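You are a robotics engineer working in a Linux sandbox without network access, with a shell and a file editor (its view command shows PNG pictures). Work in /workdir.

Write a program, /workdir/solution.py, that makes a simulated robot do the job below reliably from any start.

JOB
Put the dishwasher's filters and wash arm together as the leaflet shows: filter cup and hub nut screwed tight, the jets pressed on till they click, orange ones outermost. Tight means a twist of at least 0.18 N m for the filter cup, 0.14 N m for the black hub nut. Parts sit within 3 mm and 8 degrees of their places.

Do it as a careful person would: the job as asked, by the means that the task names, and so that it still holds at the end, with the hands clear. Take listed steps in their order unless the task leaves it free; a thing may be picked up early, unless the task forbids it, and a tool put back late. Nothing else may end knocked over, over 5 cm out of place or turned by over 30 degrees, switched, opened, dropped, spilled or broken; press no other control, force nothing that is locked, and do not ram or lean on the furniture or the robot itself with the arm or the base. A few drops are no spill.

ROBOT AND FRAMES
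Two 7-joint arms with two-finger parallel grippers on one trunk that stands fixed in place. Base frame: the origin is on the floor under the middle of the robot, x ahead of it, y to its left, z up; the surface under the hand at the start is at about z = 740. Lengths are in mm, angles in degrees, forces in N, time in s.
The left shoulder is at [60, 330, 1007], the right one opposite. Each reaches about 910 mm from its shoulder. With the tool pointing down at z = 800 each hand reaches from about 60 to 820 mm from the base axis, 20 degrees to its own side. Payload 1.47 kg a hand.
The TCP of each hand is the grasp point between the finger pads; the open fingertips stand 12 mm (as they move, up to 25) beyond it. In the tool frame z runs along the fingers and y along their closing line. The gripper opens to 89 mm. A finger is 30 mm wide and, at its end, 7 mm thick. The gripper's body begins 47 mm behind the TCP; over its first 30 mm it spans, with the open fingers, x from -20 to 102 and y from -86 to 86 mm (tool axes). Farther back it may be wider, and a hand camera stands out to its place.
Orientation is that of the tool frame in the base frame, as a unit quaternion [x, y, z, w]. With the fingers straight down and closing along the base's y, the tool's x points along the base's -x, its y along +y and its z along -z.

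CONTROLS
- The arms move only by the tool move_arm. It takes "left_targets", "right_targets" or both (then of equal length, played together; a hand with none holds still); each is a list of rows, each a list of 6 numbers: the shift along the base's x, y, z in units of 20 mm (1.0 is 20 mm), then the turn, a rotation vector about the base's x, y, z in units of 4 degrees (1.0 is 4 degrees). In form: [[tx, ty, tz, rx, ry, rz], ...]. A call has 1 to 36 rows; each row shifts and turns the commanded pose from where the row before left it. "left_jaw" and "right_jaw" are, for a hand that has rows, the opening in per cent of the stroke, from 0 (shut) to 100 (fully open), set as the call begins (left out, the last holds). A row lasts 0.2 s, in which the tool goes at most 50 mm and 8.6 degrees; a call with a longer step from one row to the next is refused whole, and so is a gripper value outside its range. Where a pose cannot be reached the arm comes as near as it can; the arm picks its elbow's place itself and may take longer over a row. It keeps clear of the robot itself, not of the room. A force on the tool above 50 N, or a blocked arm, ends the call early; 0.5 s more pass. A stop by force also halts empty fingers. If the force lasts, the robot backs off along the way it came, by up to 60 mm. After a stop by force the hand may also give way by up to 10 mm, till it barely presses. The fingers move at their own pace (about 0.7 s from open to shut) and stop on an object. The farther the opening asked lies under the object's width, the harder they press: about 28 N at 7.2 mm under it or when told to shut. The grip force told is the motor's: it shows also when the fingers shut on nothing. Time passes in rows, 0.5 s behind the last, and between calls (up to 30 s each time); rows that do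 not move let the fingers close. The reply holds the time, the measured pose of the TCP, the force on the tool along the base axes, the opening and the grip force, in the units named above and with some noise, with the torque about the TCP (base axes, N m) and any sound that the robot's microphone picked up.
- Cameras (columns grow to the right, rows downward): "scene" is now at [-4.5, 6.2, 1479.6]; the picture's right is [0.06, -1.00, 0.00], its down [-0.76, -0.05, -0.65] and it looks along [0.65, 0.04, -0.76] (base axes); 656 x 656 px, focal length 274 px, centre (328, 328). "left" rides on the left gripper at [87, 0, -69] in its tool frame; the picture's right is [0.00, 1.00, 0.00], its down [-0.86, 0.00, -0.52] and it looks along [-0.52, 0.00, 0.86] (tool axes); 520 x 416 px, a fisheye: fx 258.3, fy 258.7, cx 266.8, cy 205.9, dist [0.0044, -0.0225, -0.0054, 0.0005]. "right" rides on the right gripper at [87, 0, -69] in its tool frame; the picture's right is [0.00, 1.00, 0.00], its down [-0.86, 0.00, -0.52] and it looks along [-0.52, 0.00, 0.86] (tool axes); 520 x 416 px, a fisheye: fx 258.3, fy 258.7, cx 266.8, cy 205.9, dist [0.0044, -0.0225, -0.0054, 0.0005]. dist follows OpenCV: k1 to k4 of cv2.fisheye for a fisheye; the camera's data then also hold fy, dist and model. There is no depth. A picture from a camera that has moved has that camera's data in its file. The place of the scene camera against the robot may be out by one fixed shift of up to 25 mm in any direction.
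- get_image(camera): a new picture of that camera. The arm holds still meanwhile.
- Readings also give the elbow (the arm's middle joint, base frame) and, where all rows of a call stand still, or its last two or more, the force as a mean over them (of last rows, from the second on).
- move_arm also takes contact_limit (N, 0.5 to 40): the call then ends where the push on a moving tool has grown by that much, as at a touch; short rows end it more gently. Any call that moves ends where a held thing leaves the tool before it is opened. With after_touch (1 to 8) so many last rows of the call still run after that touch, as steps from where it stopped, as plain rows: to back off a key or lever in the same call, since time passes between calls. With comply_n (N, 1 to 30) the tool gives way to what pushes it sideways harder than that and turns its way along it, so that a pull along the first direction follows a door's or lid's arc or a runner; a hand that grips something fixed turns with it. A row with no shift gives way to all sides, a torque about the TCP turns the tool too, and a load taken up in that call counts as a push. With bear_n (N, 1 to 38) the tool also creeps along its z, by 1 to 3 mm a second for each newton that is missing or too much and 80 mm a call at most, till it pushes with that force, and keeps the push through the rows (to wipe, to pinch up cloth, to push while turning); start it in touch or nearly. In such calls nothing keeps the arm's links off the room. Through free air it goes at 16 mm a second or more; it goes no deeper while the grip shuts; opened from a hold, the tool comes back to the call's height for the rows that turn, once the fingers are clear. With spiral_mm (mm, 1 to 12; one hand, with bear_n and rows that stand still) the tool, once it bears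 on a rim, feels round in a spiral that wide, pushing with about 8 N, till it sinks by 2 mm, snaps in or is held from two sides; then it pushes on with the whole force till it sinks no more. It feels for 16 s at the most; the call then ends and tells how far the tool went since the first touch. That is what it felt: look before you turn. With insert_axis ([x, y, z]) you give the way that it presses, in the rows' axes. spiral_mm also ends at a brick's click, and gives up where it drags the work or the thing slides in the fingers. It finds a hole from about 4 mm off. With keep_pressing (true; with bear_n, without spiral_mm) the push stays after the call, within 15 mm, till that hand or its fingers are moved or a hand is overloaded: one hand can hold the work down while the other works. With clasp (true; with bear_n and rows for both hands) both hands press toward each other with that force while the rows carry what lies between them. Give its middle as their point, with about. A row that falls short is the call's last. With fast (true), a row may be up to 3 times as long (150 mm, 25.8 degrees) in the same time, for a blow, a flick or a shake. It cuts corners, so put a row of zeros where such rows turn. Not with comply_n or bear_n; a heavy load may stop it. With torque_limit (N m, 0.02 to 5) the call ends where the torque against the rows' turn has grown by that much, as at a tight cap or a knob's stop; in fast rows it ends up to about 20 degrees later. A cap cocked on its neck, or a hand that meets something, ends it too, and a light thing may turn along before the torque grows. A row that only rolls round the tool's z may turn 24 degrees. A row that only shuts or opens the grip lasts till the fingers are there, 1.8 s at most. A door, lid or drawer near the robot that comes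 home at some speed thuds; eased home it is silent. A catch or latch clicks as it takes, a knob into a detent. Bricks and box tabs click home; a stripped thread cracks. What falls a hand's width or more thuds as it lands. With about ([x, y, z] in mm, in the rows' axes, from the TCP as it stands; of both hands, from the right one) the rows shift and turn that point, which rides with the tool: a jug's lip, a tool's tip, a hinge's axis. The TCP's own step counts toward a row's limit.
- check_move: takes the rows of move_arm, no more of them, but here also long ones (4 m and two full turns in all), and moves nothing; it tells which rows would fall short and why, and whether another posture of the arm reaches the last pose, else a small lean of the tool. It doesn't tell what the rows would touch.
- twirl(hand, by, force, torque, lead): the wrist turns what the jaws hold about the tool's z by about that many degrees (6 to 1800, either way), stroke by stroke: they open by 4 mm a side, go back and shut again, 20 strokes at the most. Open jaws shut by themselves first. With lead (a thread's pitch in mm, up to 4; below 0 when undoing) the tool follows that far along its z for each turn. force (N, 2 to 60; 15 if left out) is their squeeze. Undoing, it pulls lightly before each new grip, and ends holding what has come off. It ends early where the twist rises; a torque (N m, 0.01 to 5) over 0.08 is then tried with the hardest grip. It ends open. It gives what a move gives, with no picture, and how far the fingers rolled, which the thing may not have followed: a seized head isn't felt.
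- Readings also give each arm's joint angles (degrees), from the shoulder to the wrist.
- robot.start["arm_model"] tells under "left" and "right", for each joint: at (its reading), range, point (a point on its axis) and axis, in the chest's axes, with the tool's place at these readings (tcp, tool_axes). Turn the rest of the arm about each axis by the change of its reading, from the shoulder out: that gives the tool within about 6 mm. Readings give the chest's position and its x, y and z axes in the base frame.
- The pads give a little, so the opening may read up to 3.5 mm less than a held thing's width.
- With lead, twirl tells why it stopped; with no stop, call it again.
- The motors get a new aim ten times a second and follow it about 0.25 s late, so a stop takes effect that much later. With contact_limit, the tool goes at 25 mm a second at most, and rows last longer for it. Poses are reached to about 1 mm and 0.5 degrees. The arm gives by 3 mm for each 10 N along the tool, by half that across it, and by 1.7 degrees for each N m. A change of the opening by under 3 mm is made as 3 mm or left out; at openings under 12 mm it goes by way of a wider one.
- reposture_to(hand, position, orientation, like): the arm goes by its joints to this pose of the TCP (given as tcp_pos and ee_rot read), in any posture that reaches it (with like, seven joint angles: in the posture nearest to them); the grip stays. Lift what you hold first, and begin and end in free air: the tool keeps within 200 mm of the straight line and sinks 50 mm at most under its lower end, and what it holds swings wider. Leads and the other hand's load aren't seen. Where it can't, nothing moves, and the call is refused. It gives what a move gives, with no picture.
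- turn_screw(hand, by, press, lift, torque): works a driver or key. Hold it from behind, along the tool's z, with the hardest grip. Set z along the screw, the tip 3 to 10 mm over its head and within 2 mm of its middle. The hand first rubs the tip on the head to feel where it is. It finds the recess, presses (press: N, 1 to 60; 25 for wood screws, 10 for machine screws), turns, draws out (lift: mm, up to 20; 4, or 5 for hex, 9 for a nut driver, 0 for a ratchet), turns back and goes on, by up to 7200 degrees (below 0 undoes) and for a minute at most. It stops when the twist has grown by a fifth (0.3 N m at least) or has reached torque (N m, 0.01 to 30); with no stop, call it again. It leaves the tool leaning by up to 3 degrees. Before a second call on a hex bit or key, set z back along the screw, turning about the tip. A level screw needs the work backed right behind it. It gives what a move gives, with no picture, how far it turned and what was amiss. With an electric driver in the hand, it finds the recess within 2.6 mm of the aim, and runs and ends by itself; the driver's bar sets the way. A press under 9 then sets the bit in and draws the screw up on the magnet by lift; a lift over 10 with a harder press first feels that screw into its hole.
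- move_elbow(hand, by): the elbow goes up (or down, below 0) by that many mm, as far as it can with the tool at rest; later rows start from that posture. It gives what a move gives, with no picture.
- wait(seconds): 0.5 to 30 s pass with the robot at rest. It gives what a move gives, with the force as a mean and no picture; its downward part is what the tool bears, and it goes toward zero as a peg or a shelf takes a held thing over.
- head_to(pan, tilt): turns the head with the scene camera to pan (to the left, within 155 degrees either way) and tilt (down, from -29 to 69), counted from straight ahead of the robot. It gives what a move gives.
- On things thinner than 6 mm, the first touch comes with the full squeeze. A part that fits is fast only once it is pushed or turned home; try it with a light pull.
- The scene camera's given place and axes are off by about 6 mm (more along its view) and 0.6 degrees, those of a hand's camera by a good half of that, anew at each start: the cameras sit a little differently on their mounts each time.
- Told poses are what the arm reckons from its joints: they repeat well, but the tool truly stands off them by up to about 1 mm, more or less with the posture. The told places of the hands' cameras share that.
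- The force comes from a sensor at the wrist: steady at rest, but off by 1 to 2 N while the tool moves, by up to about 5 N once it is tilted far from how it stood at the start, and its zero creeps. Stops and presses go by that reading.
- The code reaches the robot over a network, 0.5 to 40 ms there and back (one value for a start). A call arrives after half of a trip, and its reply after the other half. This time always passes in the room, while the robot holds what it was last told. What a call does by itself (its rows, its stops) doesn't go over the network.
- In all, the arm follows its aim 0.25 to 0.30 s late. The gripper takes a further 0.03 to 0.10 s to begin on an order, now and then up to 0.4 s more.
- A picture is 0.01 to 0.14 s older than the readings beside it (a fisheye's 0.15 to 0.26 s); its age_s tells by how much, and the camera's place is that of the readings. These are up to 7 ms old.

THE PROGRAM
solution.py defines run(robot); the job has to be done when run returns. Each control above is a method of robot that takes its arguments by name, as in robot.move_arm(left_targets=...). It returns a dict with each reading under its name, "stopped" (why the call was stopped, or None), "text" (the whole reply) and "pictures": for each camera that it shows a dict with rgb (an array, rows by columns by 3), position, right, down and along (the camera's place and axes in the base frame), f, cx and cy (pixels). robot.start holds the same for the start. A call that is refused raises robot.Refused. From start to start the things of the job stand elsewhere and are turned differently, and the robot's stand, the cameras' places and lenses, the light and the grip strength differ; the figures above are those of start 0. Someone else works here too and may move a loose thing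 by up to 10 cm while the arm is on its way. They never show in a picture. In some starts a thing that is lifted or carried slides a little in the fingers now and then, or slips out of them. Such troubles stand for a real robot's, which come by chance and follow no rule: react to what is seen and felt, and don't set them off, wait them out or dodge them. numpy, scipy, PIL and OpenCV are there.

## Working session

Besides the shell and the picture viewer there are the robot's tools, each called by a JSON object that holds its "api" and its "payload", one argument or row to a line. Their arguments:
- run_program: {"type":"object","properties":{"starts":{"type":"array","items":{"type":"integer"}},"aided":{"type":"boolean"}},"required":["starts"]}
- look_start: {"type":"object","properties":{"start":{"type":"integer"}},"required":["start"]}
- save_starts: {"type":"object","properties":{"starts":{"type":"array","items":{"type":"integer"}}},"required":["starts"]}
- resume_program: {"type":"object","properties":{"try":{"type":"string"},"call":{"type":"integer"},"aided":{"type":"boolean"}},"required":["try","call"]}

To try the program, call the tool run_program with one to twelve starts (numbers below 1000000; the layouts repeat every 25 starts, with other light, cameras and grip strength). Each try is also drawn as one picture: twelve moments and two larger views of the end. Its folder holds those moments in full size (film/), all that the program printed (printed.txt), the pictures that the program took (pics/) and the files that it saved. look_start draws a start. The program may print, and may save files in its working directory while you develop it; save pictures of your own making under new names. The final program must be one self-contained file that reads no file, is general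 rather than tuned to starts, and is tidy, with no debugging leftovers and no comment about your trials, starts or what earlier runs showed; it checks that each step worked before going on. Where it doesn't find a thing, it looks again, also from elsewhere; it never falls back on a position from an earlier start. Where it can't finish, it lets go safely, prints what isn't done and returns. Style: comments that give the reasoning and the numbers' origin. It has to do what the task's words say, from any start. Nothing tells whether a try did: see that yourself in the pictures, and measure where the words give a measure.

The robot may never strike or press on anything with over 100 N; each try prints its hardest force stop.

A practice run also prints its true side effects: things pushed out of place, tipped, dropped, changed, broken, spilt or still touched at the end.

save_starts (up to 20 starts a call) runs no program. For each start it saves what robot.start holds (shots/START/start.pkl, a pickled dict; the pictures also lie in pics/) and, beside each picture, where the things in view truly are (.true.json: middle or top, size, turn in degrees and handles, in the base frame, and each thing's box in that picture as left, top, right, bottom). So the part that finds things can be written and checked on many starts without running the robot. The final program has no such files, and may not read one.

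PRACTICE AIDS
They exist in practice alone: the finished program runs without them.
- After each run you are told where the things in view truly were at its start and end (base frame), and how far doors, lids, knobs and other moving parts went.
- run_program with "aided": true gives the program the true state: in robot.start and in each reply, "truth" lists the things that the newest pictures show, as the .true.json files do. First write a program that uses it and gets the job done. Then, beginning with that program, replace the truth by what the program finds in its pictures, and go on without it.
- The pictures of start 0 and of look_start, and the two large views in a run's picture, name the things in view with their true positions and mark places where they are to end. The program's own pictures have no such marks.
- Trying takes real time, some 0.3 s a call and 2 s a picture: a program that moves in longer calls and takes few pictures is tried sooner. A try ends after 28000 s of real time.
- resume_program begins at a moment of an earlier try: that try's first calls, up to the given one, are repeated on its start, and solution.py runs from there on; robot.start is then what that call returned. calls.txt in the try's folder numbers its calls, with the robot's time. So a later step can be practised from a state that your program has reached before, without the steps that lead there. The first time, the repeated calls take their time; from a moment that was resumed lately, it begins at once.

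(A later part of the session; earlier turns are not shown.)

```bash
cd /workdir && ls src dev && wc -l src/*.py && cat src/a_geom.py src/b_parts.py
```

```text
dev:
b0.py
base.py
data.py
geo0.py
geofit.py
hooks.py
lib.py
res.py
sheet.py
show.py
view.py

src:
a_geom.py
b_parts.py
c_vision.py
d_hand.py
e_plan.py
f_job.py
   87 src/a_geom.py
  178 src/b_parts.py
  211 src/c_vision.py
  240 src/d_hand.py
   75 src/e_plan.py
  553 src/f_job.py
 1344 total
"""Put the dishwasher's wash arm unit together in the leaflet's order.

Lengths are in mm, angles in degrees, forces in N; a pose is a 4x4 matrix.
"""
import collections
import functools
import itertools
import math

import cv2
import numpy as np
from numpy.linalg import inv, norm
from scipy import ndimage
from scipy.spatial.distance import cdist
from scipy.spatial.transform import Rotation

TABLE = 740.0  # height of the table top, as the task gives it


class Trouble(Exception):
    """A step did not go as planned; the text says what was seen or felt."""


class Lost(Trouble):
    """Something is not where it was, so the table has to be looked over again."""


# ---------------------------------------------------------------- geometry

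def pose(x=0.0, y=0.0, z=0.0, yaw=0.0, pitch=0.0):
    """A frame at (x, y, z), turned about z and then about its own y."""
    c, s = math.cos(math.radians(yaw)), math.sin(math.radians(yaw))
    cp, sp = math.cos(math.radians(pitch)), math.sin(math.radians(pitch))
    return np.array([[c * cp, -s, c * sp, x], [s * cp, c, s * sp, y],
                     [-sp, 0, cp, z], [0, 0, 0, 1.0]])


def tool(x, y, z, yaw=0.0, lean=0.0):
    """Fingers down, leaning toward the bearing `yaw`, the camera behind them."""
    return pose(x, y, z, yaw, 180 - lean)


def nudge(six):
    """The pose made of a shift and a rotation vector."""
    T = np.eye(4)
    T[:3, :3] = cv2.Rodrigues(np.radians(np.array(six[3:], float)))[0]
    T[:3, 3] = six[:3]
    return T


def step_between(A, B):
    """Shift and rotation vector, in base axes, that lead from pose A to pose B."""
    turn = Rotation.from_matrix(B[:3, :3] @ A[:3, :3].T).as_rotvec(degrees=True)
    return np.r_[B[:3, 3] - A[:3, 3], turn]


def stepped(T, step):
    """The pose that such a step leads to."""
    origin = pose(*T[:3, 3])
    return origin @ nudge(step) @ inv(origin) @ T


def apply(T, points):
    return np.asarray(points, float) @ T[:3, :3].T + T[:3, 3]


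def raised(T, dz):
    return pose(z=dz) @ T


def yaw_of(T):
    """Read from the y axis, which stays level when a tool leans."""
    return math.degrees(math.atan2(-T[0, 1], T[1, 1]))


def tilt_of(T):
    return math.degrees(math.acos(np.clip(T[2, 2], -1, 1)))


def wrap(angle, period=360):
    return (angle + period / 2) % period - period / 2


def apart(A, B):
    """Level distance between two poses."""
    return norm(A[:2, 3] - B[:2, 3])



# ---------------------------------------------------------------- the parts

def circle(radius, x=0.0):
    """Corners of a 32-gon whose sides touch the circle."""
    angles = np.linspace(0, 2 * np.pi, 32, endpoint=False)
    return np.c_[np.cos(angles), np.sin(angles)] * radius / np.cos(np.pi / 32) + [x, 0]


def mirrored(quarter, x=0.0):
    """An outline from its first quarter, with a corner every 5 mm or less."""
    half = np.vstack([quarter, np.array(quarter)[::-1] * [-1, 1]])
    corners = np.vstack([half, -half]) + [x, 0]
    return np.vstack([np.linspace(a, b, math.ceil(norm(b - a) / 5), endpoint=False)
                      for a, b in zip(corners, np.roll(corners, -1, 0))])


def rounded(a, b):
    """The sump's outline: a superellipse of the fourth degree."""
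    ways = circle(1)
    ways = np.vstack([np.linspace(p, q, 3, endpoint=False) for p, q in zip(ways, np.roll(ways, -1, 0))])
    return ways / norm(ways / [a, b], 4, axis=1)[:, None]


class Prism:
    """An upright convex block. Only `sharp` ones are drawn well enough to measure by."""

    def __init__(self, outline, bottom, top, sharp=True):
        self.outline, self.bottom, self.top, self.sharp = outline, bottom, top, sharp
        sides = np.roll(outline, -1, 0) - outline
        self.middles = outline + sides / 2
        self.along = np.c_[sides, np.zeros(len(sides))] / norm(sides, axis=1)[:, None]
        self.normals = np.vstack([np.cross(self.along, [0, 0, 1]), [0, 0, 1], [0, 0, -1]])
        self.offsets = np.r_[(self.normals[:-2, :2] * outline).sum(1), top, -bottom]
        self.box = ([*outline.min(0), bottom], [*outline.max(0), top])

    def silhouette(self, eye):
        """Points, and their tangents, where a face seen from `eye` meets a hidden one."""
        *sides, top, bottom = self.normals @ eye > self.offsets
        sides = np.array(sides)
        points = [at_height(self.middles[sides != top], self.top),
                  at_height(self.middles[sides != bottom], self.bottom)]
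        tangents = [self.along[sides != top], self.along[sides != bottom]]
        flanks = self.outline[sides != np.roll(sides, 1)]
        for z in np.arange(self.bottom + 3, self.top - 2, 3):
            points.append(at_height(flanks, z))
            tangents.append(np.tile([0, 0, 1], (len(flanks), 1)))
        return np.vstack(points), np.vstack(tangents)

    def skin(self):
        """Points on the walls and the top, too close for a fingertip to fit between."""
        low, high = self.outline.min(0), self.outline.max(0)
        grid = np.mgrid[low[0] + 4:high[0]:8, low[1] + 4:high[1]:8].reshape(2, -1).T
        grid = grid[(grid @ self.normals[:-2, :2].T < self.offsets[:-2]).all(1)]
        walls = [at_height(self.outline, z) for z in np.arange(self.top, self.bottom, -14)]
        return np.vstack(walls + [at_height(grid, self.top)])

    def entry(self, eye, points):
        """Where each ray from `eye` enters the block: 1 is at its point, inf is never."""
        slope = (points - eye) @ self.normals.T + 1e-12
        share = (self.offsets - 0.05 - self.normals @ eye) / slope
        first = np.where(slope < 0, share, -np.inf).max(1)
        last = np.where(slope > 0, share, np.inf).min(1)
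        return np.where((first < last) & (last > 0), first, np.inf)


def at_height(outline, z):
    return np.c_[outline, np.full(len(outline), float(z))]


# Colours as (log R/G, log B/G, log brightness) less the table's own: that takes out
# a camera's colour cast and exposure. Measured in the hand cameras' pictures.
SHADES = [("table", 0, 0, 0), ("table", 0.02, -0.07, -0.4), ("black", 0.16, 0.1, -0.9),
          ("grey", 0.14, 0.11, -0.2), ("white", 0.15, 0.08, 0.5), ("blue", -0.32, 0.65, -0.5),
          ("green", -0.45, -0.25, -0.5), ("yellow", 0.33, -0.87, 0), ("orange", 0.84, -0.5, -0.27)]


class Kind:
    """What a part looks like. The first block is its main one; holes go through that."""

    def __init__(self, name, colours, blocks, holes=(), period=0, rims=()):
        self.name, self.colours, self.blocks = name, colours.split(), blocks
        self.holes = [Prism(hole, blocks[0].bottom, blocks[0].top) for hole in holes]
        self.rims = self.holes + list(rims)  # top outlines that stand out by their shading
        self.period = period  # the turn after which it looks the same; 0 if it is round
        self.skin = np.vstack([block.skin() for block in blocks])
        self.boxes = [block.box for block in blocks]
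        self.radius = norm(self.skin[:, :2], axis=1).max()

    def entry(self, eye, points):
        return np.min([block.entry(eye, points) for block in self.blocks], 0)

    def edges(self, eye):
        """The outline and rims seen from `eye`: points, tangents, and how far behind each
        point the ray meets the part again (inf for rims, which stand out even then)."""
        found = [block.silhouette(eye) + (False,) for block in self.blocks if block.sharp]
        found += [(at_height(rim.middles, rim.top), rim.along, True) for rim in self.rims]
        points, tangents = (np.vstack([f[i] for f in found]) for i in (0, 1))
        rim = np.concatenate([np.full(len(f[0]), f[2]) for f in found])
        entry = self.entry(eye, points)
        shown = entry > 0.99
        return points[shown], tangents[shown], np.where(rim, np.inf, entry)[shown]


# Sizes were measured by fitting these blocks to close pictures from all sides.
# The origin is under the middle of each part; the sump's x points to its spout.
WELL, SPINDLE, TAB = -37.0, 15.0, 53.3
INNER_PEG, OUTER_PEG = 62.4, 115.5
SUMP = Kind("sump", "grey black",
            [Prism(rounded(78, 60), 0, 40), Prism(circle(12.3, SPINDLE), 40, 74),
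             Prism(circle(7.5, SPINDLE), 74, 98), Prism(circle(6.8, SPINDLE), 98, 112),
             Prism(mirrored([(12, 11)], 88), 5, 30, False)],
            [circle(19.2, WELL)], 360)
SCREEN = Kind("screen", "grey white",
              [Prism(mirrored([(70, 44), (60, 54)]), 0, 2.2), Prism(mirrored([(6, 18)], TAB), 2, 20, False)],
              [circle(20, WELL), circle(13.5, SPINDLE)], 360)
CUP = Kind("filter cup", "white grey", [Prism(circle(24), 28, 40), Prism(circle(18), 0, 28)], [circle(15.8)])
BAR = Prism(mirrored([(14.5, 3.7)]), 16.2, 28.7)
STRAINER = Kind("strainer", "blue", [Prism(circle(20), 14, 16.2), Prism(circle(14), 0, 14), BAR], period=180, rims=[BAR])
RING = Kind("bearing ring", "green", [Prism(circle(13.75), 0, 8.7)], [circle(8.25)])
WASH_ARM = Kind("wash arm", "white",
                [Prism(mirrored([(138.6, 7), (132, 12.6), (31.9, 18.6)]), 0, 14),
                 Prism(mirrored([(31.9, 18.6), (14.2, 22)]), 0, 14)]
                + [Prism(circle(3.8, x), 14, 23, False) for x in (INNER_PEG, -INNER_PEG, OUTER_PEG, -OUTER_PEG)],
                [circle(8.3)], 180)
NUT = Kind("hub nut", "black grey", [Prism(circle(15.9), 0, 18.5)])
YELLOW_JET = Kind("yellow jet", "yellow", [Prism(circle(8.9), 0, 15)])
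ORANGE_JET = Kind("orange jet", "orange", [Prism(circle(10.9), 0, 15)])
# The leaflet is 420 wide and leans back by 20 degrees from its front edge, its origin.
LEAFLET = Kind("leaflet", "white grey black", [Prism(mirrored([(50, 210)], 50), 0, 1)])
LEAFLET.skin = np.array([(x + 0.36 * z, y, z) for z in range(0, 271, 10) for y in range(-215, 216, 10)
                         for x in ((0, 30, 60, 90) if abs(y) == 215 else (0,))])


class Thing:
    def __init__(self, kind, T):
        self.kind, self.T = kind, T

    def entry(self, eye, points):
        """Where the rays from `eye` meet it. Only the screen is thin enough to see through."""
        eye, points = apply(inv(self.T), eye), apply(inv(self.T), points)
        entry = self.kind.entry(eye, points)
        for hole in self.kind.holes if self.kind is SCREEN else []:
            entry[hole.entry(eye, points) < entry + 1e-6] = np.inf
        return entry

    def covers(self, point, margin):
        """Whether the point lies over or under the thing, or within the margin of it."""
        x, y, _ = apply(inv(self.T), point)
        return any((block.normals[:-2, :2] @ [x, y] < block.offsets[:-2] + margin).all() for block in self.kind.blocks)


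def fingertip(width):
    """How far the tips stand beyond the TCP: the fingers swing on links 55 mm long."""
    return math.sqrt(55 ** 2 - (width / 2 - 9) ** 2) - 29.7


def finger_boxes(width):
    """The two fingers as (low corner, high corner) in the tool frame; they thicken upward."""
    tip, half = fingertip(width), width / 2
    boxes = [((-15, half, tip - 15), (15, half + 9, tip)),
             ((-15, half, tip - 45), (15, half + 18, tip - 15)),
             ((-20, min(half, 25), -47), (20, half + 30, tip - 45))]
    return boxes + [((a[0], -b[1], a[2]), (b[0], -a[1], b[2])) for a, b in boxes]


# The gripper's body as the task gives it, then the camera's holder and the wrist behind it.
HAND_BOXES = [((-20, -86, -77), (102, 86, -47)), ((-50, -90, -130), (115, 90, -77)),
              ((-50, -50, -330), (50, 50, -130))]


def gap(points, T, boxes):
    """The least distance from the points to boxes that are given in the frame T."""
    low, high = np.transpose(boxes, (1, 0, 2))
    local = apply(inv(T), points)
    local = local[((local > low.min(0) - 50) & (local < high.max(0) + 50)).all(1)][:, None]
    return norm(np.maximum(np.maximum(low - local, local - high), 0), axis=2).min(initial=50)
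```

```bash
cd /workdir && cat src/c_vision.py
```

```text
# ---------------------------------------------------------------- seeing

class Camera:
    """What has been learned about one hand camera."""

    def __init__(self):
        self.mount = np.eye(4)  # its true place, seen from its told place
        self.table = np.zeros(3)  # the table's colour in its pictures


class View:
    """One picture from a hand that was at T with its jaws that wide."""

    def __init__(self, camera, picture, T, width):
        self.camera, self.lens, self.T, self.width = camera, picture, T, width
        self.told = np.eye(4)
        self.told[:3, :3] = np.transpose([picture[axis] for axis in ("right", "down", "along")])
        self.told[:3, 3] = apply(T, [87, 0, -69])
        self.rgb = picture["rgb"].astype(np.float32)
        # Blank out the lens's dark rim, the gripper's body and the fingers.
        self.open = np.zeros(self.rgb.shape[:2], np.uint8)
        cv2.circle(self.open, (round(picture["cx"]), round(picture["cy"])), 245, 1, -1)
        self.open[:6] = self.open[360:] = 0
        for box in finger_boxes(width):
            corners = self.project(apply(T, list(itertools.product(*zip(*box)))))
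            cv2.fillConvexPoly(self.open, cv2.convexHull(corners.round().astype(np.int32)), 0)
        self.open = cv2.erode(self.open, np.ones((5, 5)))

    @property
    def pose(self):
        return self.told @ self.camera.mount

    def project(self, points):
        x, y, z = apply(inv(self.pose), points).T
        off_axis = np.hypot(x, y) + 1e-9
        angle = np.arctan2(off_axis, z)
        scale = angle * np.polyval([*self.lens["dist"][::-1], 1], angle ** 2) / off_axis
        return np.c_[self.lens["cx"] + self.lens["f"] * scale * x, self.lens["cy"] + self.lens["fy"] * scale * y]

    @staticmethod
    def pick(image, pixels):
        """The image's values at these pixels; beyond its border, those of the border."""
        u, v = np.clip(pixels.round(), 0, np.array(image.shape[1::-1]) - 1).astype(int).T
        return image[v, u]

    def shades(self):
        r, g, b = np.log(cv2.GaussianBlur(self.rgb, (0, 0), 0.9) + 4).transpose(2, 0, 1)
        return np.dstack([r - g, b - g, (r + g + b) / 3])

    def labels(self):
        """The nearest of SHADES for each pixel. Brightness counts little: shadows change it."""
        shades = self.shades() - self.camera.table
        return np.argmin([(shades - shade[1:]) ** 2 @ [1, 1, 0.02] for shade in SHADES], 0)

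    def shows(self, colours, pixels):
        return np.array([shade[0] in colours for shade in SHADES])[self.pick(self.labels, pixels)]

    def contrast(self):
        """The picture with its colour tripled: a grey part and the table are equally bright."""
        grey = self.rgb.mean(2, keepdims=True)
        return grey + 3 * (self.rgb - grey)

    def is_open(self, points):
        x, y, z = apply(inv(self.T), points).T
        between = (abs(x) < 30) & (abs(y) < self.width / 2 + 1) & (abs(z - 15) < 25)  # in front of the pads
        return between | (self.pick(self.open, self.project(points)) > 0)

    def clear_edges(self, thing, others):
        """The thing's edges in plain view: points, tangents, and the pixels free around each."""
        eye = self.pose[:3, 3]
        points, tangents, itself = thing.kind.edges(apply(inv(thing.T), eye))
        world = apply(thing.T, points)
        free, met = np.full((2, len(points)), np.inf)
        for other in others:
            if other.kind is not LEAFLET and apart(other.T, thing.T) < other.kind.radius + thing.kind.radius + 90:
                met = np.minimum(met, other.entry(eye, world))
                rivals = apply(other.T, other.kind.edges(apply(inv(other.T), eye))[0])
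                rivals = rivals[thing.entry(eye, rivals) > 0.99]
                free = np.minimum(free, cdist(self.project(world), self.project(rivals)).min(1, initial=np.inf))
        # An outline against the part itself has no contrast, and one far off is a blur.
        keep = (met > 0.99) & ((met < itself) | (itself == np.inf)) & (norm(world - eye, axis=1) < 520)
        keep &= self.is_open(world)
        return points[keep], tangents[keep], free[keep]

    def match_edges(self, T, points, tangents, reach):
        """Seek the strongest edge within `reach` pixels across each edge of a part at T.

        Gives the points that have one, the pixels where it lies and its normals.
        """
        pixels = self.project(apply(T, points))
        along = self.project(apply(T, points + 0.1 * tangents)) - pixels
        along /= norm(along, axis=1)[:, None]
        across = along[:, ::-1] * [1, -1]
        steps = np.arange(-reach - 4, reach + 4.1, 0.5)  # 4 more pixels for the smoothing
        lines = pixels[:, None] + steps[:, None] * across[:, None]
        profiles = np.mean([cv2.remap(self.contrast, (lines + k * along[:, None]).astype(np.float32), None,
                                      cv2.INTER_LINEAR) for k in (-1, 0, 1)], 0)
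        slopes = norm(ndimage.gaussian_filter1d(profiles, 2.2, axis=1, order=1), axis=2)
        best = slopes[:, 8:-8].argmax(1) + 8
        before, peak, after = (slopes[np.arange(len(best)), best + k] for k in (-1, 0, 1))
        good = (peak > np.maximum(before, after)) & (peak > 2.5)  # 2.5 lies above the grain
        shift = steps[best] + 0.25 * (before - after) / np.minimum(before - 2 * peak + after, -1e-9)
        return points[good], (pixels + shift[:, None] * across)[good], across[good]


ON_TABLE = [5, 5, 0.7, 0, 0, 20]  # the told height of a hand is good to about 0.7 mm
GOOD_FIT = 0.5  # a true fit meets 0.7 to 0.95 of its edges, a false one about 0.2


def fit(things, views, slack, reaches=(8, 5, 3, 2, 2), others=(), camera=None):
    """Move the things till their edges lie on those in the views.

    `slack` tells how far each may go: along x, y, z and about them, in base axes.
    A camera, if given, has its mount fitted too. Gives the share of edges met.
    """
    count = 6 * len(things)
    slacks = np.r_[np.tile(slack, len(things)), [5, 5, 5, 1, 1, 1] if camera else [0] * 6] + 1e-4
    gone = np.zeros(count + 6)
    edges = [(view, i, thing, *view.clear_edges(thing, others)) for view in views for i, thing in enumerate(things)]
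    for reach in reaches:
        misses, slopes, tried = [np.zeros(0)], [np.zeros((0, count + 6))], 0
        for view, i, thing, points, tangents, free in edges:
            alone = free > reach + 4  # else another part's edge would be taken for this one
            if not alone.any():
                continue
            tried += alone.sum()
            points, pixels, across = view.match_edges(thing.T, points[alone], tangents[alone], reach)
            world, eye = apply(thing.T, points), view.pose
            misses.append(((view.project(world) - pixels) * across).sum(1))
            pull = np.transpose([((view.project(world + step) - pixels) * across).sum(1) - misses[-1]
                                 for step in 0.01 * np.eye(3)]) / 0.01
            slope = np.zeros((len(points), count + 6))
            slope[:, 6 * i:6 * i + 6] = np.c_[pull, np.radians(np.cross(world - thing.T[:3, 3], pull))]
            slope[:, count:] = -np.c_[pull @ eye[:3, :3], np.radians(np.cross(world - eye[:3, 3], pull)) @ eye[:3, :3]]
            slopes.append(slope)
        misses, slopes, step = np.concatenate(misses), np.vstack(slopes), np.zeros(count + 6)
        for scale in (reach / 2, reach / 4, reach / 6):  # edges far off are other things' edges
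            weights = 1 / (1 + ((misses + slopes @ step) / max(scale, 0.4)) ** 2)
            step = np.linalg.solve(slopes.T * weights @ slopes + np.diag(slacks ** -2.0),
                                   -slopes.T @ (weights * misses) - gone / slacks ** 2)
        gone += step
        for i, thing in enumerate(things):
            thing.T = stepped(thing.T, step[6 * i:6 * i + 6])
        if camera:
            camera.mount = camera.mount @ nudge(step[count:])
    return (abs(misses + slopes @ step) < 0.8).sum() / max(tried, 12)


CELL = 3.0
XS, YS = np.arange(90, 1150, CELL), np.arange(-800, 850, CELL)


def plan_view(views, z, *palettes):
    """For each palette, a map of the share of views that show it at height z."""
    sums = np.zeros((len(palettes) + 1, len(XS), len(YS)), np.float32)
    for view in views:
        x, y, height = view.pose[:3, 3] - [0, 0, z]
        slant = np.hypot(*np.ix_(XS - x, YS - y)) / height
        i, j = np.nonzero(slant < 1.7)  # flatter than 30 degrees shows too little
        pixels = view.project(np.c_[XS[i], YS[j], np.full(len(i), z)])
        weight = view.pick(view.open, pixels) / (1 + slant[i, j] ** 2) ** 2
        sums[:, i, j] += [weight] + [weight * view.shows(colours, pixels) for colours in palettes]
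    return sums[1:] / (sums[0] + 0.01)


def stamp(outline, size):
    """The outline filled in on a patch of map cells."""
    patch = np.zeros((2 * size + 1, 2 * size + 1), np.uint8)
    corners = (outline[:, 1::-1] / CELL + size) * 16
    return cv2.fillConvexPoly(patch, corners.round().astype(np.int32), 1, shift=4)


def candidates(kind, views, colours, known=()):
    """Poses on the table, best first, where these colours have the part's outline."""
    main = kind.blocks[0]
    own, bare = plan_view(views, TABLE + main.top, colours, ["table"])
    size = int(kind.radius / CELL) + 6
    best, yaws = np.zeros_like(own), np.zeros_like(own)
    for yaw in range(-20, 21) if kind is LEAFLET else range(0, 180 if kind.radius > 30 else 1, 4):
        face = stamp(apply(pose(yaw=yaw), at_height(main.outline, 0)), size)
        around = cv2.dilate(face, np.ones((9, 9))) - cv2.dilate(face, np.ones((3, 3)))
        if kind is LEAFLET:
            around[size + 12:] = 0  # no table shows behind it
        if kind.holes and not kind.period:
            face -= stamp(kind.holes[0].outline, size)
        score = cv2.filter2D(own, -1, face / face.sum()) * cv2.filter2D(bare, -1, around / around.sum())
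        yaws[score > best] = yaw
        best = np.maximum(best, score)
    peaks = np.argwhere((best == ndimage.maximum_filter(best, 7)) & (best > 0.25))
    found = [pose(XS[i], YS[j], TABLE, yaws[i, j]) for i, j in sorted(peaks, key=lambda p: -best[tuple(p)])]
    return [T for T in found if not any(thing.covers(T[:3, 3], 3) for thing in known)]


def best_turn(kind, T, views, others=()):
    """Fit the part at T in each of the turns that its outline leaves open."""
    tries = [Thing(kind, T @ pose(yaw=yaw)) for yaw in range(0, kind.period or 1, 180 if kind.radius > 30 else 15)]
    shares = [fit([thing], views, ON_TABLE, others=others) for thing in tries]
    return max(shares), tries[np.argmax(shares)]


def find(kind, views, known):
    """A part of this kind that stands on the table and is none of the known things."""
    for T in candidates(kind, views, kind.colours, known)[:3]:
        share, thing = best_turn(kind, T, views, known)
        if share > GOOD_FIT:
            return thing
    return None
```

```bash
cd /workdir && cat src/d_hand.py src/e_plan.py
```

```text
# ---------------------------------------------------------------- moving

class Arm:
    """The joints of one arm, from the model that the robot gives at the start."""

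    def __init__(self, model, chest, side):
        self.side = side  # 1 is left, -1 right
        self.at = np.array(model["at"])
        self.limits = np.array(model["range"])
        self.points = np.array(model["point"]) + chest
        self.axes = np.array(model["axis"]) / norm(model["axis"], axis=1)[:, None]
        self.tcp = np.eye(4)
        self.tcp[:3, :3] = Rotation.from_matrix(np.transpose(model["tool_axes"])).as_matrix()
        self.tcp[:3, 3] = np.add(model["tcp"], chest)
        self.shoulder = self.points[0, :2]

    def forward(self, joints):
        """The tool's pose, and how it changes with each joint (per radian)."""
        T, points, axes = np.eye(4), [], []
        for point, axis, turn in zip(self.points, self.axes, joints - self.at):
            points.append(apply(T, point))
            axes.append(T[:3, :3] @ axis)
            link = nudge([0, 0, 0, *(axis * turn)])
            link[:3, 3] = point - link[:3, :3] @ point
            T = T @ link
        T = T @ self.tcp
        return T, np.c_[np.cross(axes, T[:3, 3] - points), axes].T

    def bearing(self, point):
        x, y = point[:2] - self.shoulder
        return math.degrees(math.atan2(y, x))

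    def stretch(self, point):
        return norm(point[:2] - self.shoulder)

    def solve(self, T):
        """Joints for this pose with the elbow straight up, clear of walls; else None."""
        if not 230 < self.stretch(T[:3, 3]) < 860:
            return None
        bearing = self.bearing(T[:3, 3])
        joints = np.array([-self.side * bearing, 10, 0, 100, 0, 70, self.side * (yaw_of(T) - bearing) - 180])
        free = [0, 1, 3, 4, 5, 6]
        for _ in range(12):
            now, change = self.forward(joints)
            miss = step_between(now, T)
            if norm(miss) < 0.3:
                joints[6] = wrap(joints[6])
                inside = (joints > self.limits[:, 0] + 8) & (joints < self.limits[:, 1] - 8)
                # Under 36 degrees the elbow is nearly straight and the arm moves poorly.
                return joints if inside.all() and joints[3] > 36 else None
            turn = np.degrees(np.linalg.solve(change[:, free], np.r_[miss[:3], np.radians(miss[3:])]))
            joints[free] += turn * min(1, 30 / abs(turn).max())
        return None

    def drawn_in(self, T, distance):
        """The pose T, brought that much nearer to the shoulder."""
        return pose(*(self.shoulder - T[:2, 3]) / self.stretch(T[:3, 3]) * distance) @ T

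    def above(self, T, z):
        """The pose T raised to z at least, and drawn in if it is out of reach there."""
        T = raised(T, max(0, z - T[2, 3]))
        poses = (self.drawn_in(T, distance) for distance in range(0, 260, 20))
        return next((P for P in poses if self.solve(P) is not None), None)


class Hand:
    """One arm with its gripper and camera. `obstacles` gives points to keep clear of."""

    STILL = [0] * 6

    def __init__(self, robot, name, obstacles):
        self.robot, self.name, self.obstacles, self.reading = robot, name, obstacles, robot.start
        side = 1 if name == "left" else -1
        self.arm = Arm(robot.start["arm_model"][name], np.array(robot.start["chest position"]), side)
        self.camera = Camera()
        self.held = None  # the thing in the fingers
        self.grip = None  # the tool's pose in that thing's frame
        self.came_from = None  # the tool's pose where it took that thing
        self.aim = self.pose  # what the arm was last told; it misses that by 0.3 mm, anew each time
        self.heard = ""
        # Close to its own shoulder and high up: clear of the other arm and of side walls.
        self.rest = self.rolled(270, 480, 1060, 25) if side > 0 else self.rolled(310, -370, 1060, 25)

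    def rolled(self, x, y, z, roll):
        """Fingers down. At roll 0 the camera faces the shoulder, and the wrist is at its stop."""
        return tool(x, y, z, self.arm.bearing(np.array([x, y])) + self.arm.side * roll)

    def read(self, name):
        return np.array(self.reading[f"{self.name}_{name}"])

    @property
    def pose(self):
        T = pose(*self.read("tcp_pos"))
        T[:3, :3] = Rotation.from_quat(self.read("ee_rot")).as_matrix()
        return T

    @property
    def width(self):
        return float(self.read("grip_width"))

    def call(self, control, aim, **arguments):
        """Run one control that leads to `aim`; tells whether it was stopped early."""
        try:
            self.reading = getattr(self.robot, control)(**arguments)
        except self.robot.Refused as refusal:
            raise Trouble(f"the {self.name} arm refused a move: {refusal}") from None
        self.aim = self.pose if self.reading["stopped"] else aim
        self.heard += str(self.reading.get("heard") or "")
        trace(self, control, arguments)  #DBG
        if self.held:
            self.held.T = self.pose @ inv(self.grip)
            if self.width < 3:
                name, self.held = self.held.kind.name, None
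                raise Lost(f"the {name} is no longer in the fingers")
        return bool(self.reading["stopped"])

    def move(self, steps, width=None, **options):
        """Rows in mm and degrees. The jaws' full stroke is 88.8 mm."""
        options[f"{self.name}_targets"] = (np.array(steps) / [20, 20, 20, 4, 4, 4]).tolist()
        if width is not None:
            options[f"{self.name}_jaw"] = min(100.0, width / 0.888)
        return self.call("move_arm", functools.reduce(stepped, steps, self.aim), **options)

    def glide(self, T, stride=20, **options):
        """Straight to a pose nearby."""
        step = step_between(self.aim, T)
        count = min(36, math.ceil(max(norm(step[:3]) / stride, norm(step[3:]) / 6, 1)))
        return self.move([step / count] * count, **options)

    def jaws(self, width):
        self.move([self.STILL], width)

    def feel(self):
        """Come to rest; gives the mean force that pushes the tool up."""
        self.call("wait", self.aim, seconds=0.5)
        return self.read("ft_force")[2]

    def bear(self, force, turn=0):
        """One step toward pushing down with this force and with none sideways; gives the twist."""
        x, y, z = self.read("ft_force")  # the arm gives by about 0.15 mm/N sideways and 0.3 along
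        self.move([[0.15 * x, 0.15 * y, 0.3 * (z - force), 0, 0, turn], self.STILL, self.STILL])
        return self.read("ft_torque")[2]

    def ease(self):
        """Take back what the arm has given under a push, so that it does not jump when it lets go."""
        self.glide(self.pose, stride=4)

    def tighten(self, twist, room):
        """Turn on in small steps till this twist is felt twice running, by `room` degrees at most.

        The sump would spin on the table from 0.15 N m on, so it is pushed down meanwhile.
        Gives the twist that was reached.
        """
        felt = [self.bear(14) for _ in range(3)]
        while min(felt[-2:]) < twist and room > 0:
            turn = np.clip(8 * (twist - felt[-1]), 0.6, 2) if felt[-1] < twist else 0
            felt.append(self.bear(14, -turn))
            room -= turn
        note("  tighten", np.array(felt))  #DBG
        self.ease()
        return min(felt[-2:])

    def press(self, limit):
        """Push harder, by about 2 N a step, till there is a click or this force; tells whether it clicked."""
        for _ in range(30):
            force = self.read("ft_force")[2]
            if "snap" in self.heard or force > limit:
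                break
            self.bear(force + 5)
            trace_press(self)  #DBG
        return "snap" in self.heard

    def check_grip(self, view):
        """See that the held part has not slid. One picture tells little along its line of sight."""
        thing, hold = self.held, HOLDS[self.held.kind]
        tries = [Thing(thing.kind, pose(*view.pose[:3, 1] * down) @ thing.T) for down in (0, -3, 3)]
        shares = [fit([seen], [view], [1, 1, 1, 2, 2, 2], (4, 3, 2, 2)) for seen in tries]
        share, seen = max(shares), tries[np.argmax(shares)]
        mark = pose(hold.x, 0, (hold.tips + hold.top) / 2)
        slid = step_between(thing.T @ mark, seen.T @ mark)
        sight = (thing.T @ mark - view.pose)[:3, 3]
        across = norm(np.cross(slid[:3], sight)) / norm(sight)
        note("  inhand", thing.kind.name, share, "across", across, slid[:3] @ self.pose[:3, :3], slid[3:] @ self.pose[:3, :3])  #DBG
        if share < 0.35 or across > 1.2 or norm(slid[:3]) > 3 or norm(slid[3:]) > 5:
            raise Trouble(f"the {thing.kind.name} has slid in the fingers")

    def room(self, T, width, points, held=None):
        """The least gap between the points and the hand at T, with what it holds."""
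        least = gap(points, T, finger_boxes(width) + HAND_BOXES)
        return min(least, gap(points, T @ inv(self.grip), held.kind.boxes)) if held else least

    def route(self, goal, points):
        """Poses that lead to the goal as low as is safe, so that nothing could fall far."""
        def room(T):
            lowest = apply(T @ inv(self.grip), self.held.kind.skin)[:, 2].min() if self.held else T[2, 3] - 30
            return min(self.room(T, self.width, points, self.held), 2 * (lowest - TABLE))

        # The arm's model is good to 6 mm, and its path between two poses is not promised.
        needed = min(20, room(self.pose), room(goal)) - 2
        for z in range(760, 1100, 30):
            stops = [self.arm.above(self.pose, z), self.arm.above(goal, z), goal]
            if any(T is None for T in stops):
                continue
            joints = [self.read("joint angles")] + [self.arm.solve(T) for T in stops]
            offset = pose(*self.pose[:3, 3] - self.arm.forward(joints[0])[0][:3, 3])
            if all(room(offset @ self.arm.forward(q)[0]) >= needed for a, b in zip(joints, joints[1:])
                   for q in np.linspace(a, b, 2 + int(abs(b - a)[:6].max() / 2 + abs(b - a)[6] / 8))):
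                return stops
        raise Trouble(f"the {self.name} hand has no clear way to {goal[:3, 3].round()}")

    def fly(self, goal):
        """Through free air by the joints: long straight moves would let the elbow stray."""
        if self.arm.solve(goal) is None:
            raise Trouble(f"the {self.name} hand does not reach {goal[:3, 3].round()}")
        for T in self.route(goal, self.obstacles([self.held])):
            if norm(step_between(self.pose, T)) > 2 and self.call(
                    "reposture_to", T, hand=self.name, position=T[:3, 3].tolist(), like=self.arm.solve(T).tolist(),
                    orientation=Rotation.from_matrix(T[:3, :3]).as_quat().tolist()):
                raise Trouble(f"the {self.name} arm was stopped on its way")

    def look(self):
        self.feel()  # the picture is up to 0.26 s old, so the arm has to be at rest first
        picture = self.robot.get_image(camera=self.name)["pictures"][self.name]
        keep(self, picture)  #DBG
        return View(self.camera, picture, self.pose, self.width)

    def look_round(self, point, z, rolls=(60, 180, 300)):
        """Pictures from all sides of a point: errors of the camera's place then cancel."""
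        points, views = self.obstacles([self.held]), []
        turned = self.arm.side * (yaw_of(self.pose) - self.arm.bearing(self.pose[:3, 3])) % 360
        for roll in sorted(rolls, reverse=bool(turned > 180)):
            for rise, back in sorted(itertools.product(range(0, 200, 20), range(0, 150, 30)), key=sum):
                T = self.arm.above(self.arm.drawn_in(self.rolled(*point[:2], z, roll), back), z + rise)
                if T is not None and self.room(T, self.width, points, self.held) > 22:
                    self.fly(T)
                    views.append(self.look())
                    break
        return views


# ---------------------------------------------------------------- planning

# Where a part is taken: the place along its x, the height of the fingertips and of the
# top of the gripped faces above its foot, and its width there.
Hold = collections.namedtuple("Hold", "x tips top width")
HOLDS = {SUMP: Hold(SPINDLE, 53, 74, 24.6), SCREEN: Hold(TAB, 4.5, 20, 36), CUP: Hold(0, 31.5, 40, 47),
         STRAINER: Hold(0, 17.8, 28.7, 7.4), RING: Hold(0, 1.5, 8.7, 27.5), WASH_ARM: Hold(0, 2.5, 14, 44),
         NUT: Hold(0, 3.5, 18.5, 31.8), YELLOW_JET: Hold(0, 4, 15, 17.8), ORANGE_JET: Hold(0, 4, 15, 21.8)}
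ARM_ENDS = [Hold(x, 1.5, 14, 26.6) for x in (120, -120)]  # for drawing it in from afar
OPENING = 12  # the jaws open this much wider than the part
APPROACH = 30  # the last stretch toward a part, and the first away from it, is straight

Grasp = collections.namedtuple("Grasp", "cost hand hold T")


def tool_at(T, hold, turn, lean=0, bearing=0):
    """The tool's pose for taking a part at T; None if it leans too far to pinch it."""
    tips = T @ pose(hold.x, 0, hold.tips, turn)
    frame = pose(yaw=bearing, pitch=-lean) @ pose(yaw=yaw_of(tips) - bearing, pitch=180)
    dip = abs(frame[2, :2]) @ [15, (hold.width + OPENING) / 2 + 7]  # of the tips' lowest corner
    if hold.tips + dip + abs(frame[2, 1]) * hold.width / 2 > hold.top - 3.5:
        return None
    return pose(*tips[:3, 3] + [0, 0, dip]) @ frame @ pose(z=-fingertip(hold.width))


def turns_of(kind):
    """The ways of holding it: across a tab or bar from either side, a round part anyhow."""
    return range(0, 360, 180 if kind.period and kind is not SUMP else 15)


def strain(hand, T, width, points, rise=APPROACH):
    """How awkward it is for the hand to work at T: about 0 to 3, inf if it cannot."""
    room = hand.room(T, width, points)
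    joints = hand.arm.solve(T) if room > 3 else None
    if joints is None or hand.arm.solve(raised(T, rise)) is None:
        return math.inf
    stretch = hand.arm.stretch(T[:3, 3])
    return max(0, 15 - room) / 6 + max(0, abs(joints[6]) - 120) / 60 + max(0, stretch - 550, 350 - stretch) / 150


def best_grasp(hand, kind, T, points, turns=None, lean=0, hold=None):
    hold, grasps = hold or HOLDS[kind], [Grasp(math.inf, hand, hold, None)]
    for turn in turns or turns_of(kind):
        P = tool_at(T, hold, turn, lean, hand.arm.bearing(T[:3, 3]))
        if P is not None:
            askew = 10 * abs(P[2, 1])  # leaning sideways, the fingers would cock the part
            grasps.append(Grasp(strain(hand, P, hold.width + OPENING, points) + askew, hand, hold, P))
    return min(grasps, key=lambda grasp: grasp.cost)


def any_grasp(hands, thing, points):
    """The best grasp by either hand, leaning no more than the reach calls for."""
    holds = [HOLDS[thing.kind]] + (ARM_ENDS if thing.kind is WASH_ARM else [])
    for lean in range(0, 29, 4):
        grasp = min((best_grasp(hand, thing.kind, thing.T, points, lean=lean, hold=hold)
                     for hand in hands for hold in holds), key=lambda g: g.cost + abs(g.hold.x) / 100)
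        if grasp.cost < math.inf:
            return grasp
    raise Trouble(f"neither hand can take the {thing.kind.name} where it is")


def free_turning(hand, T, width, points):
    """How far the tool at T can turn clockwise, and the other way, in steps of 5 degrees."""
    def reach(way):
        for turn in range(5, 185, 5):
            P = T @ pose(yaw=way * turn)  # the tool's z points down
            joints = hand.arm.solve(P)
            if joints is None or abs(joints[6] - start[6]) > turn + 20 or hand.room(P, width, points) < 3:
                return turn - 5
        return 180

    start = hand.arm.solve(T)
    return reach(1), reach(-1)
```

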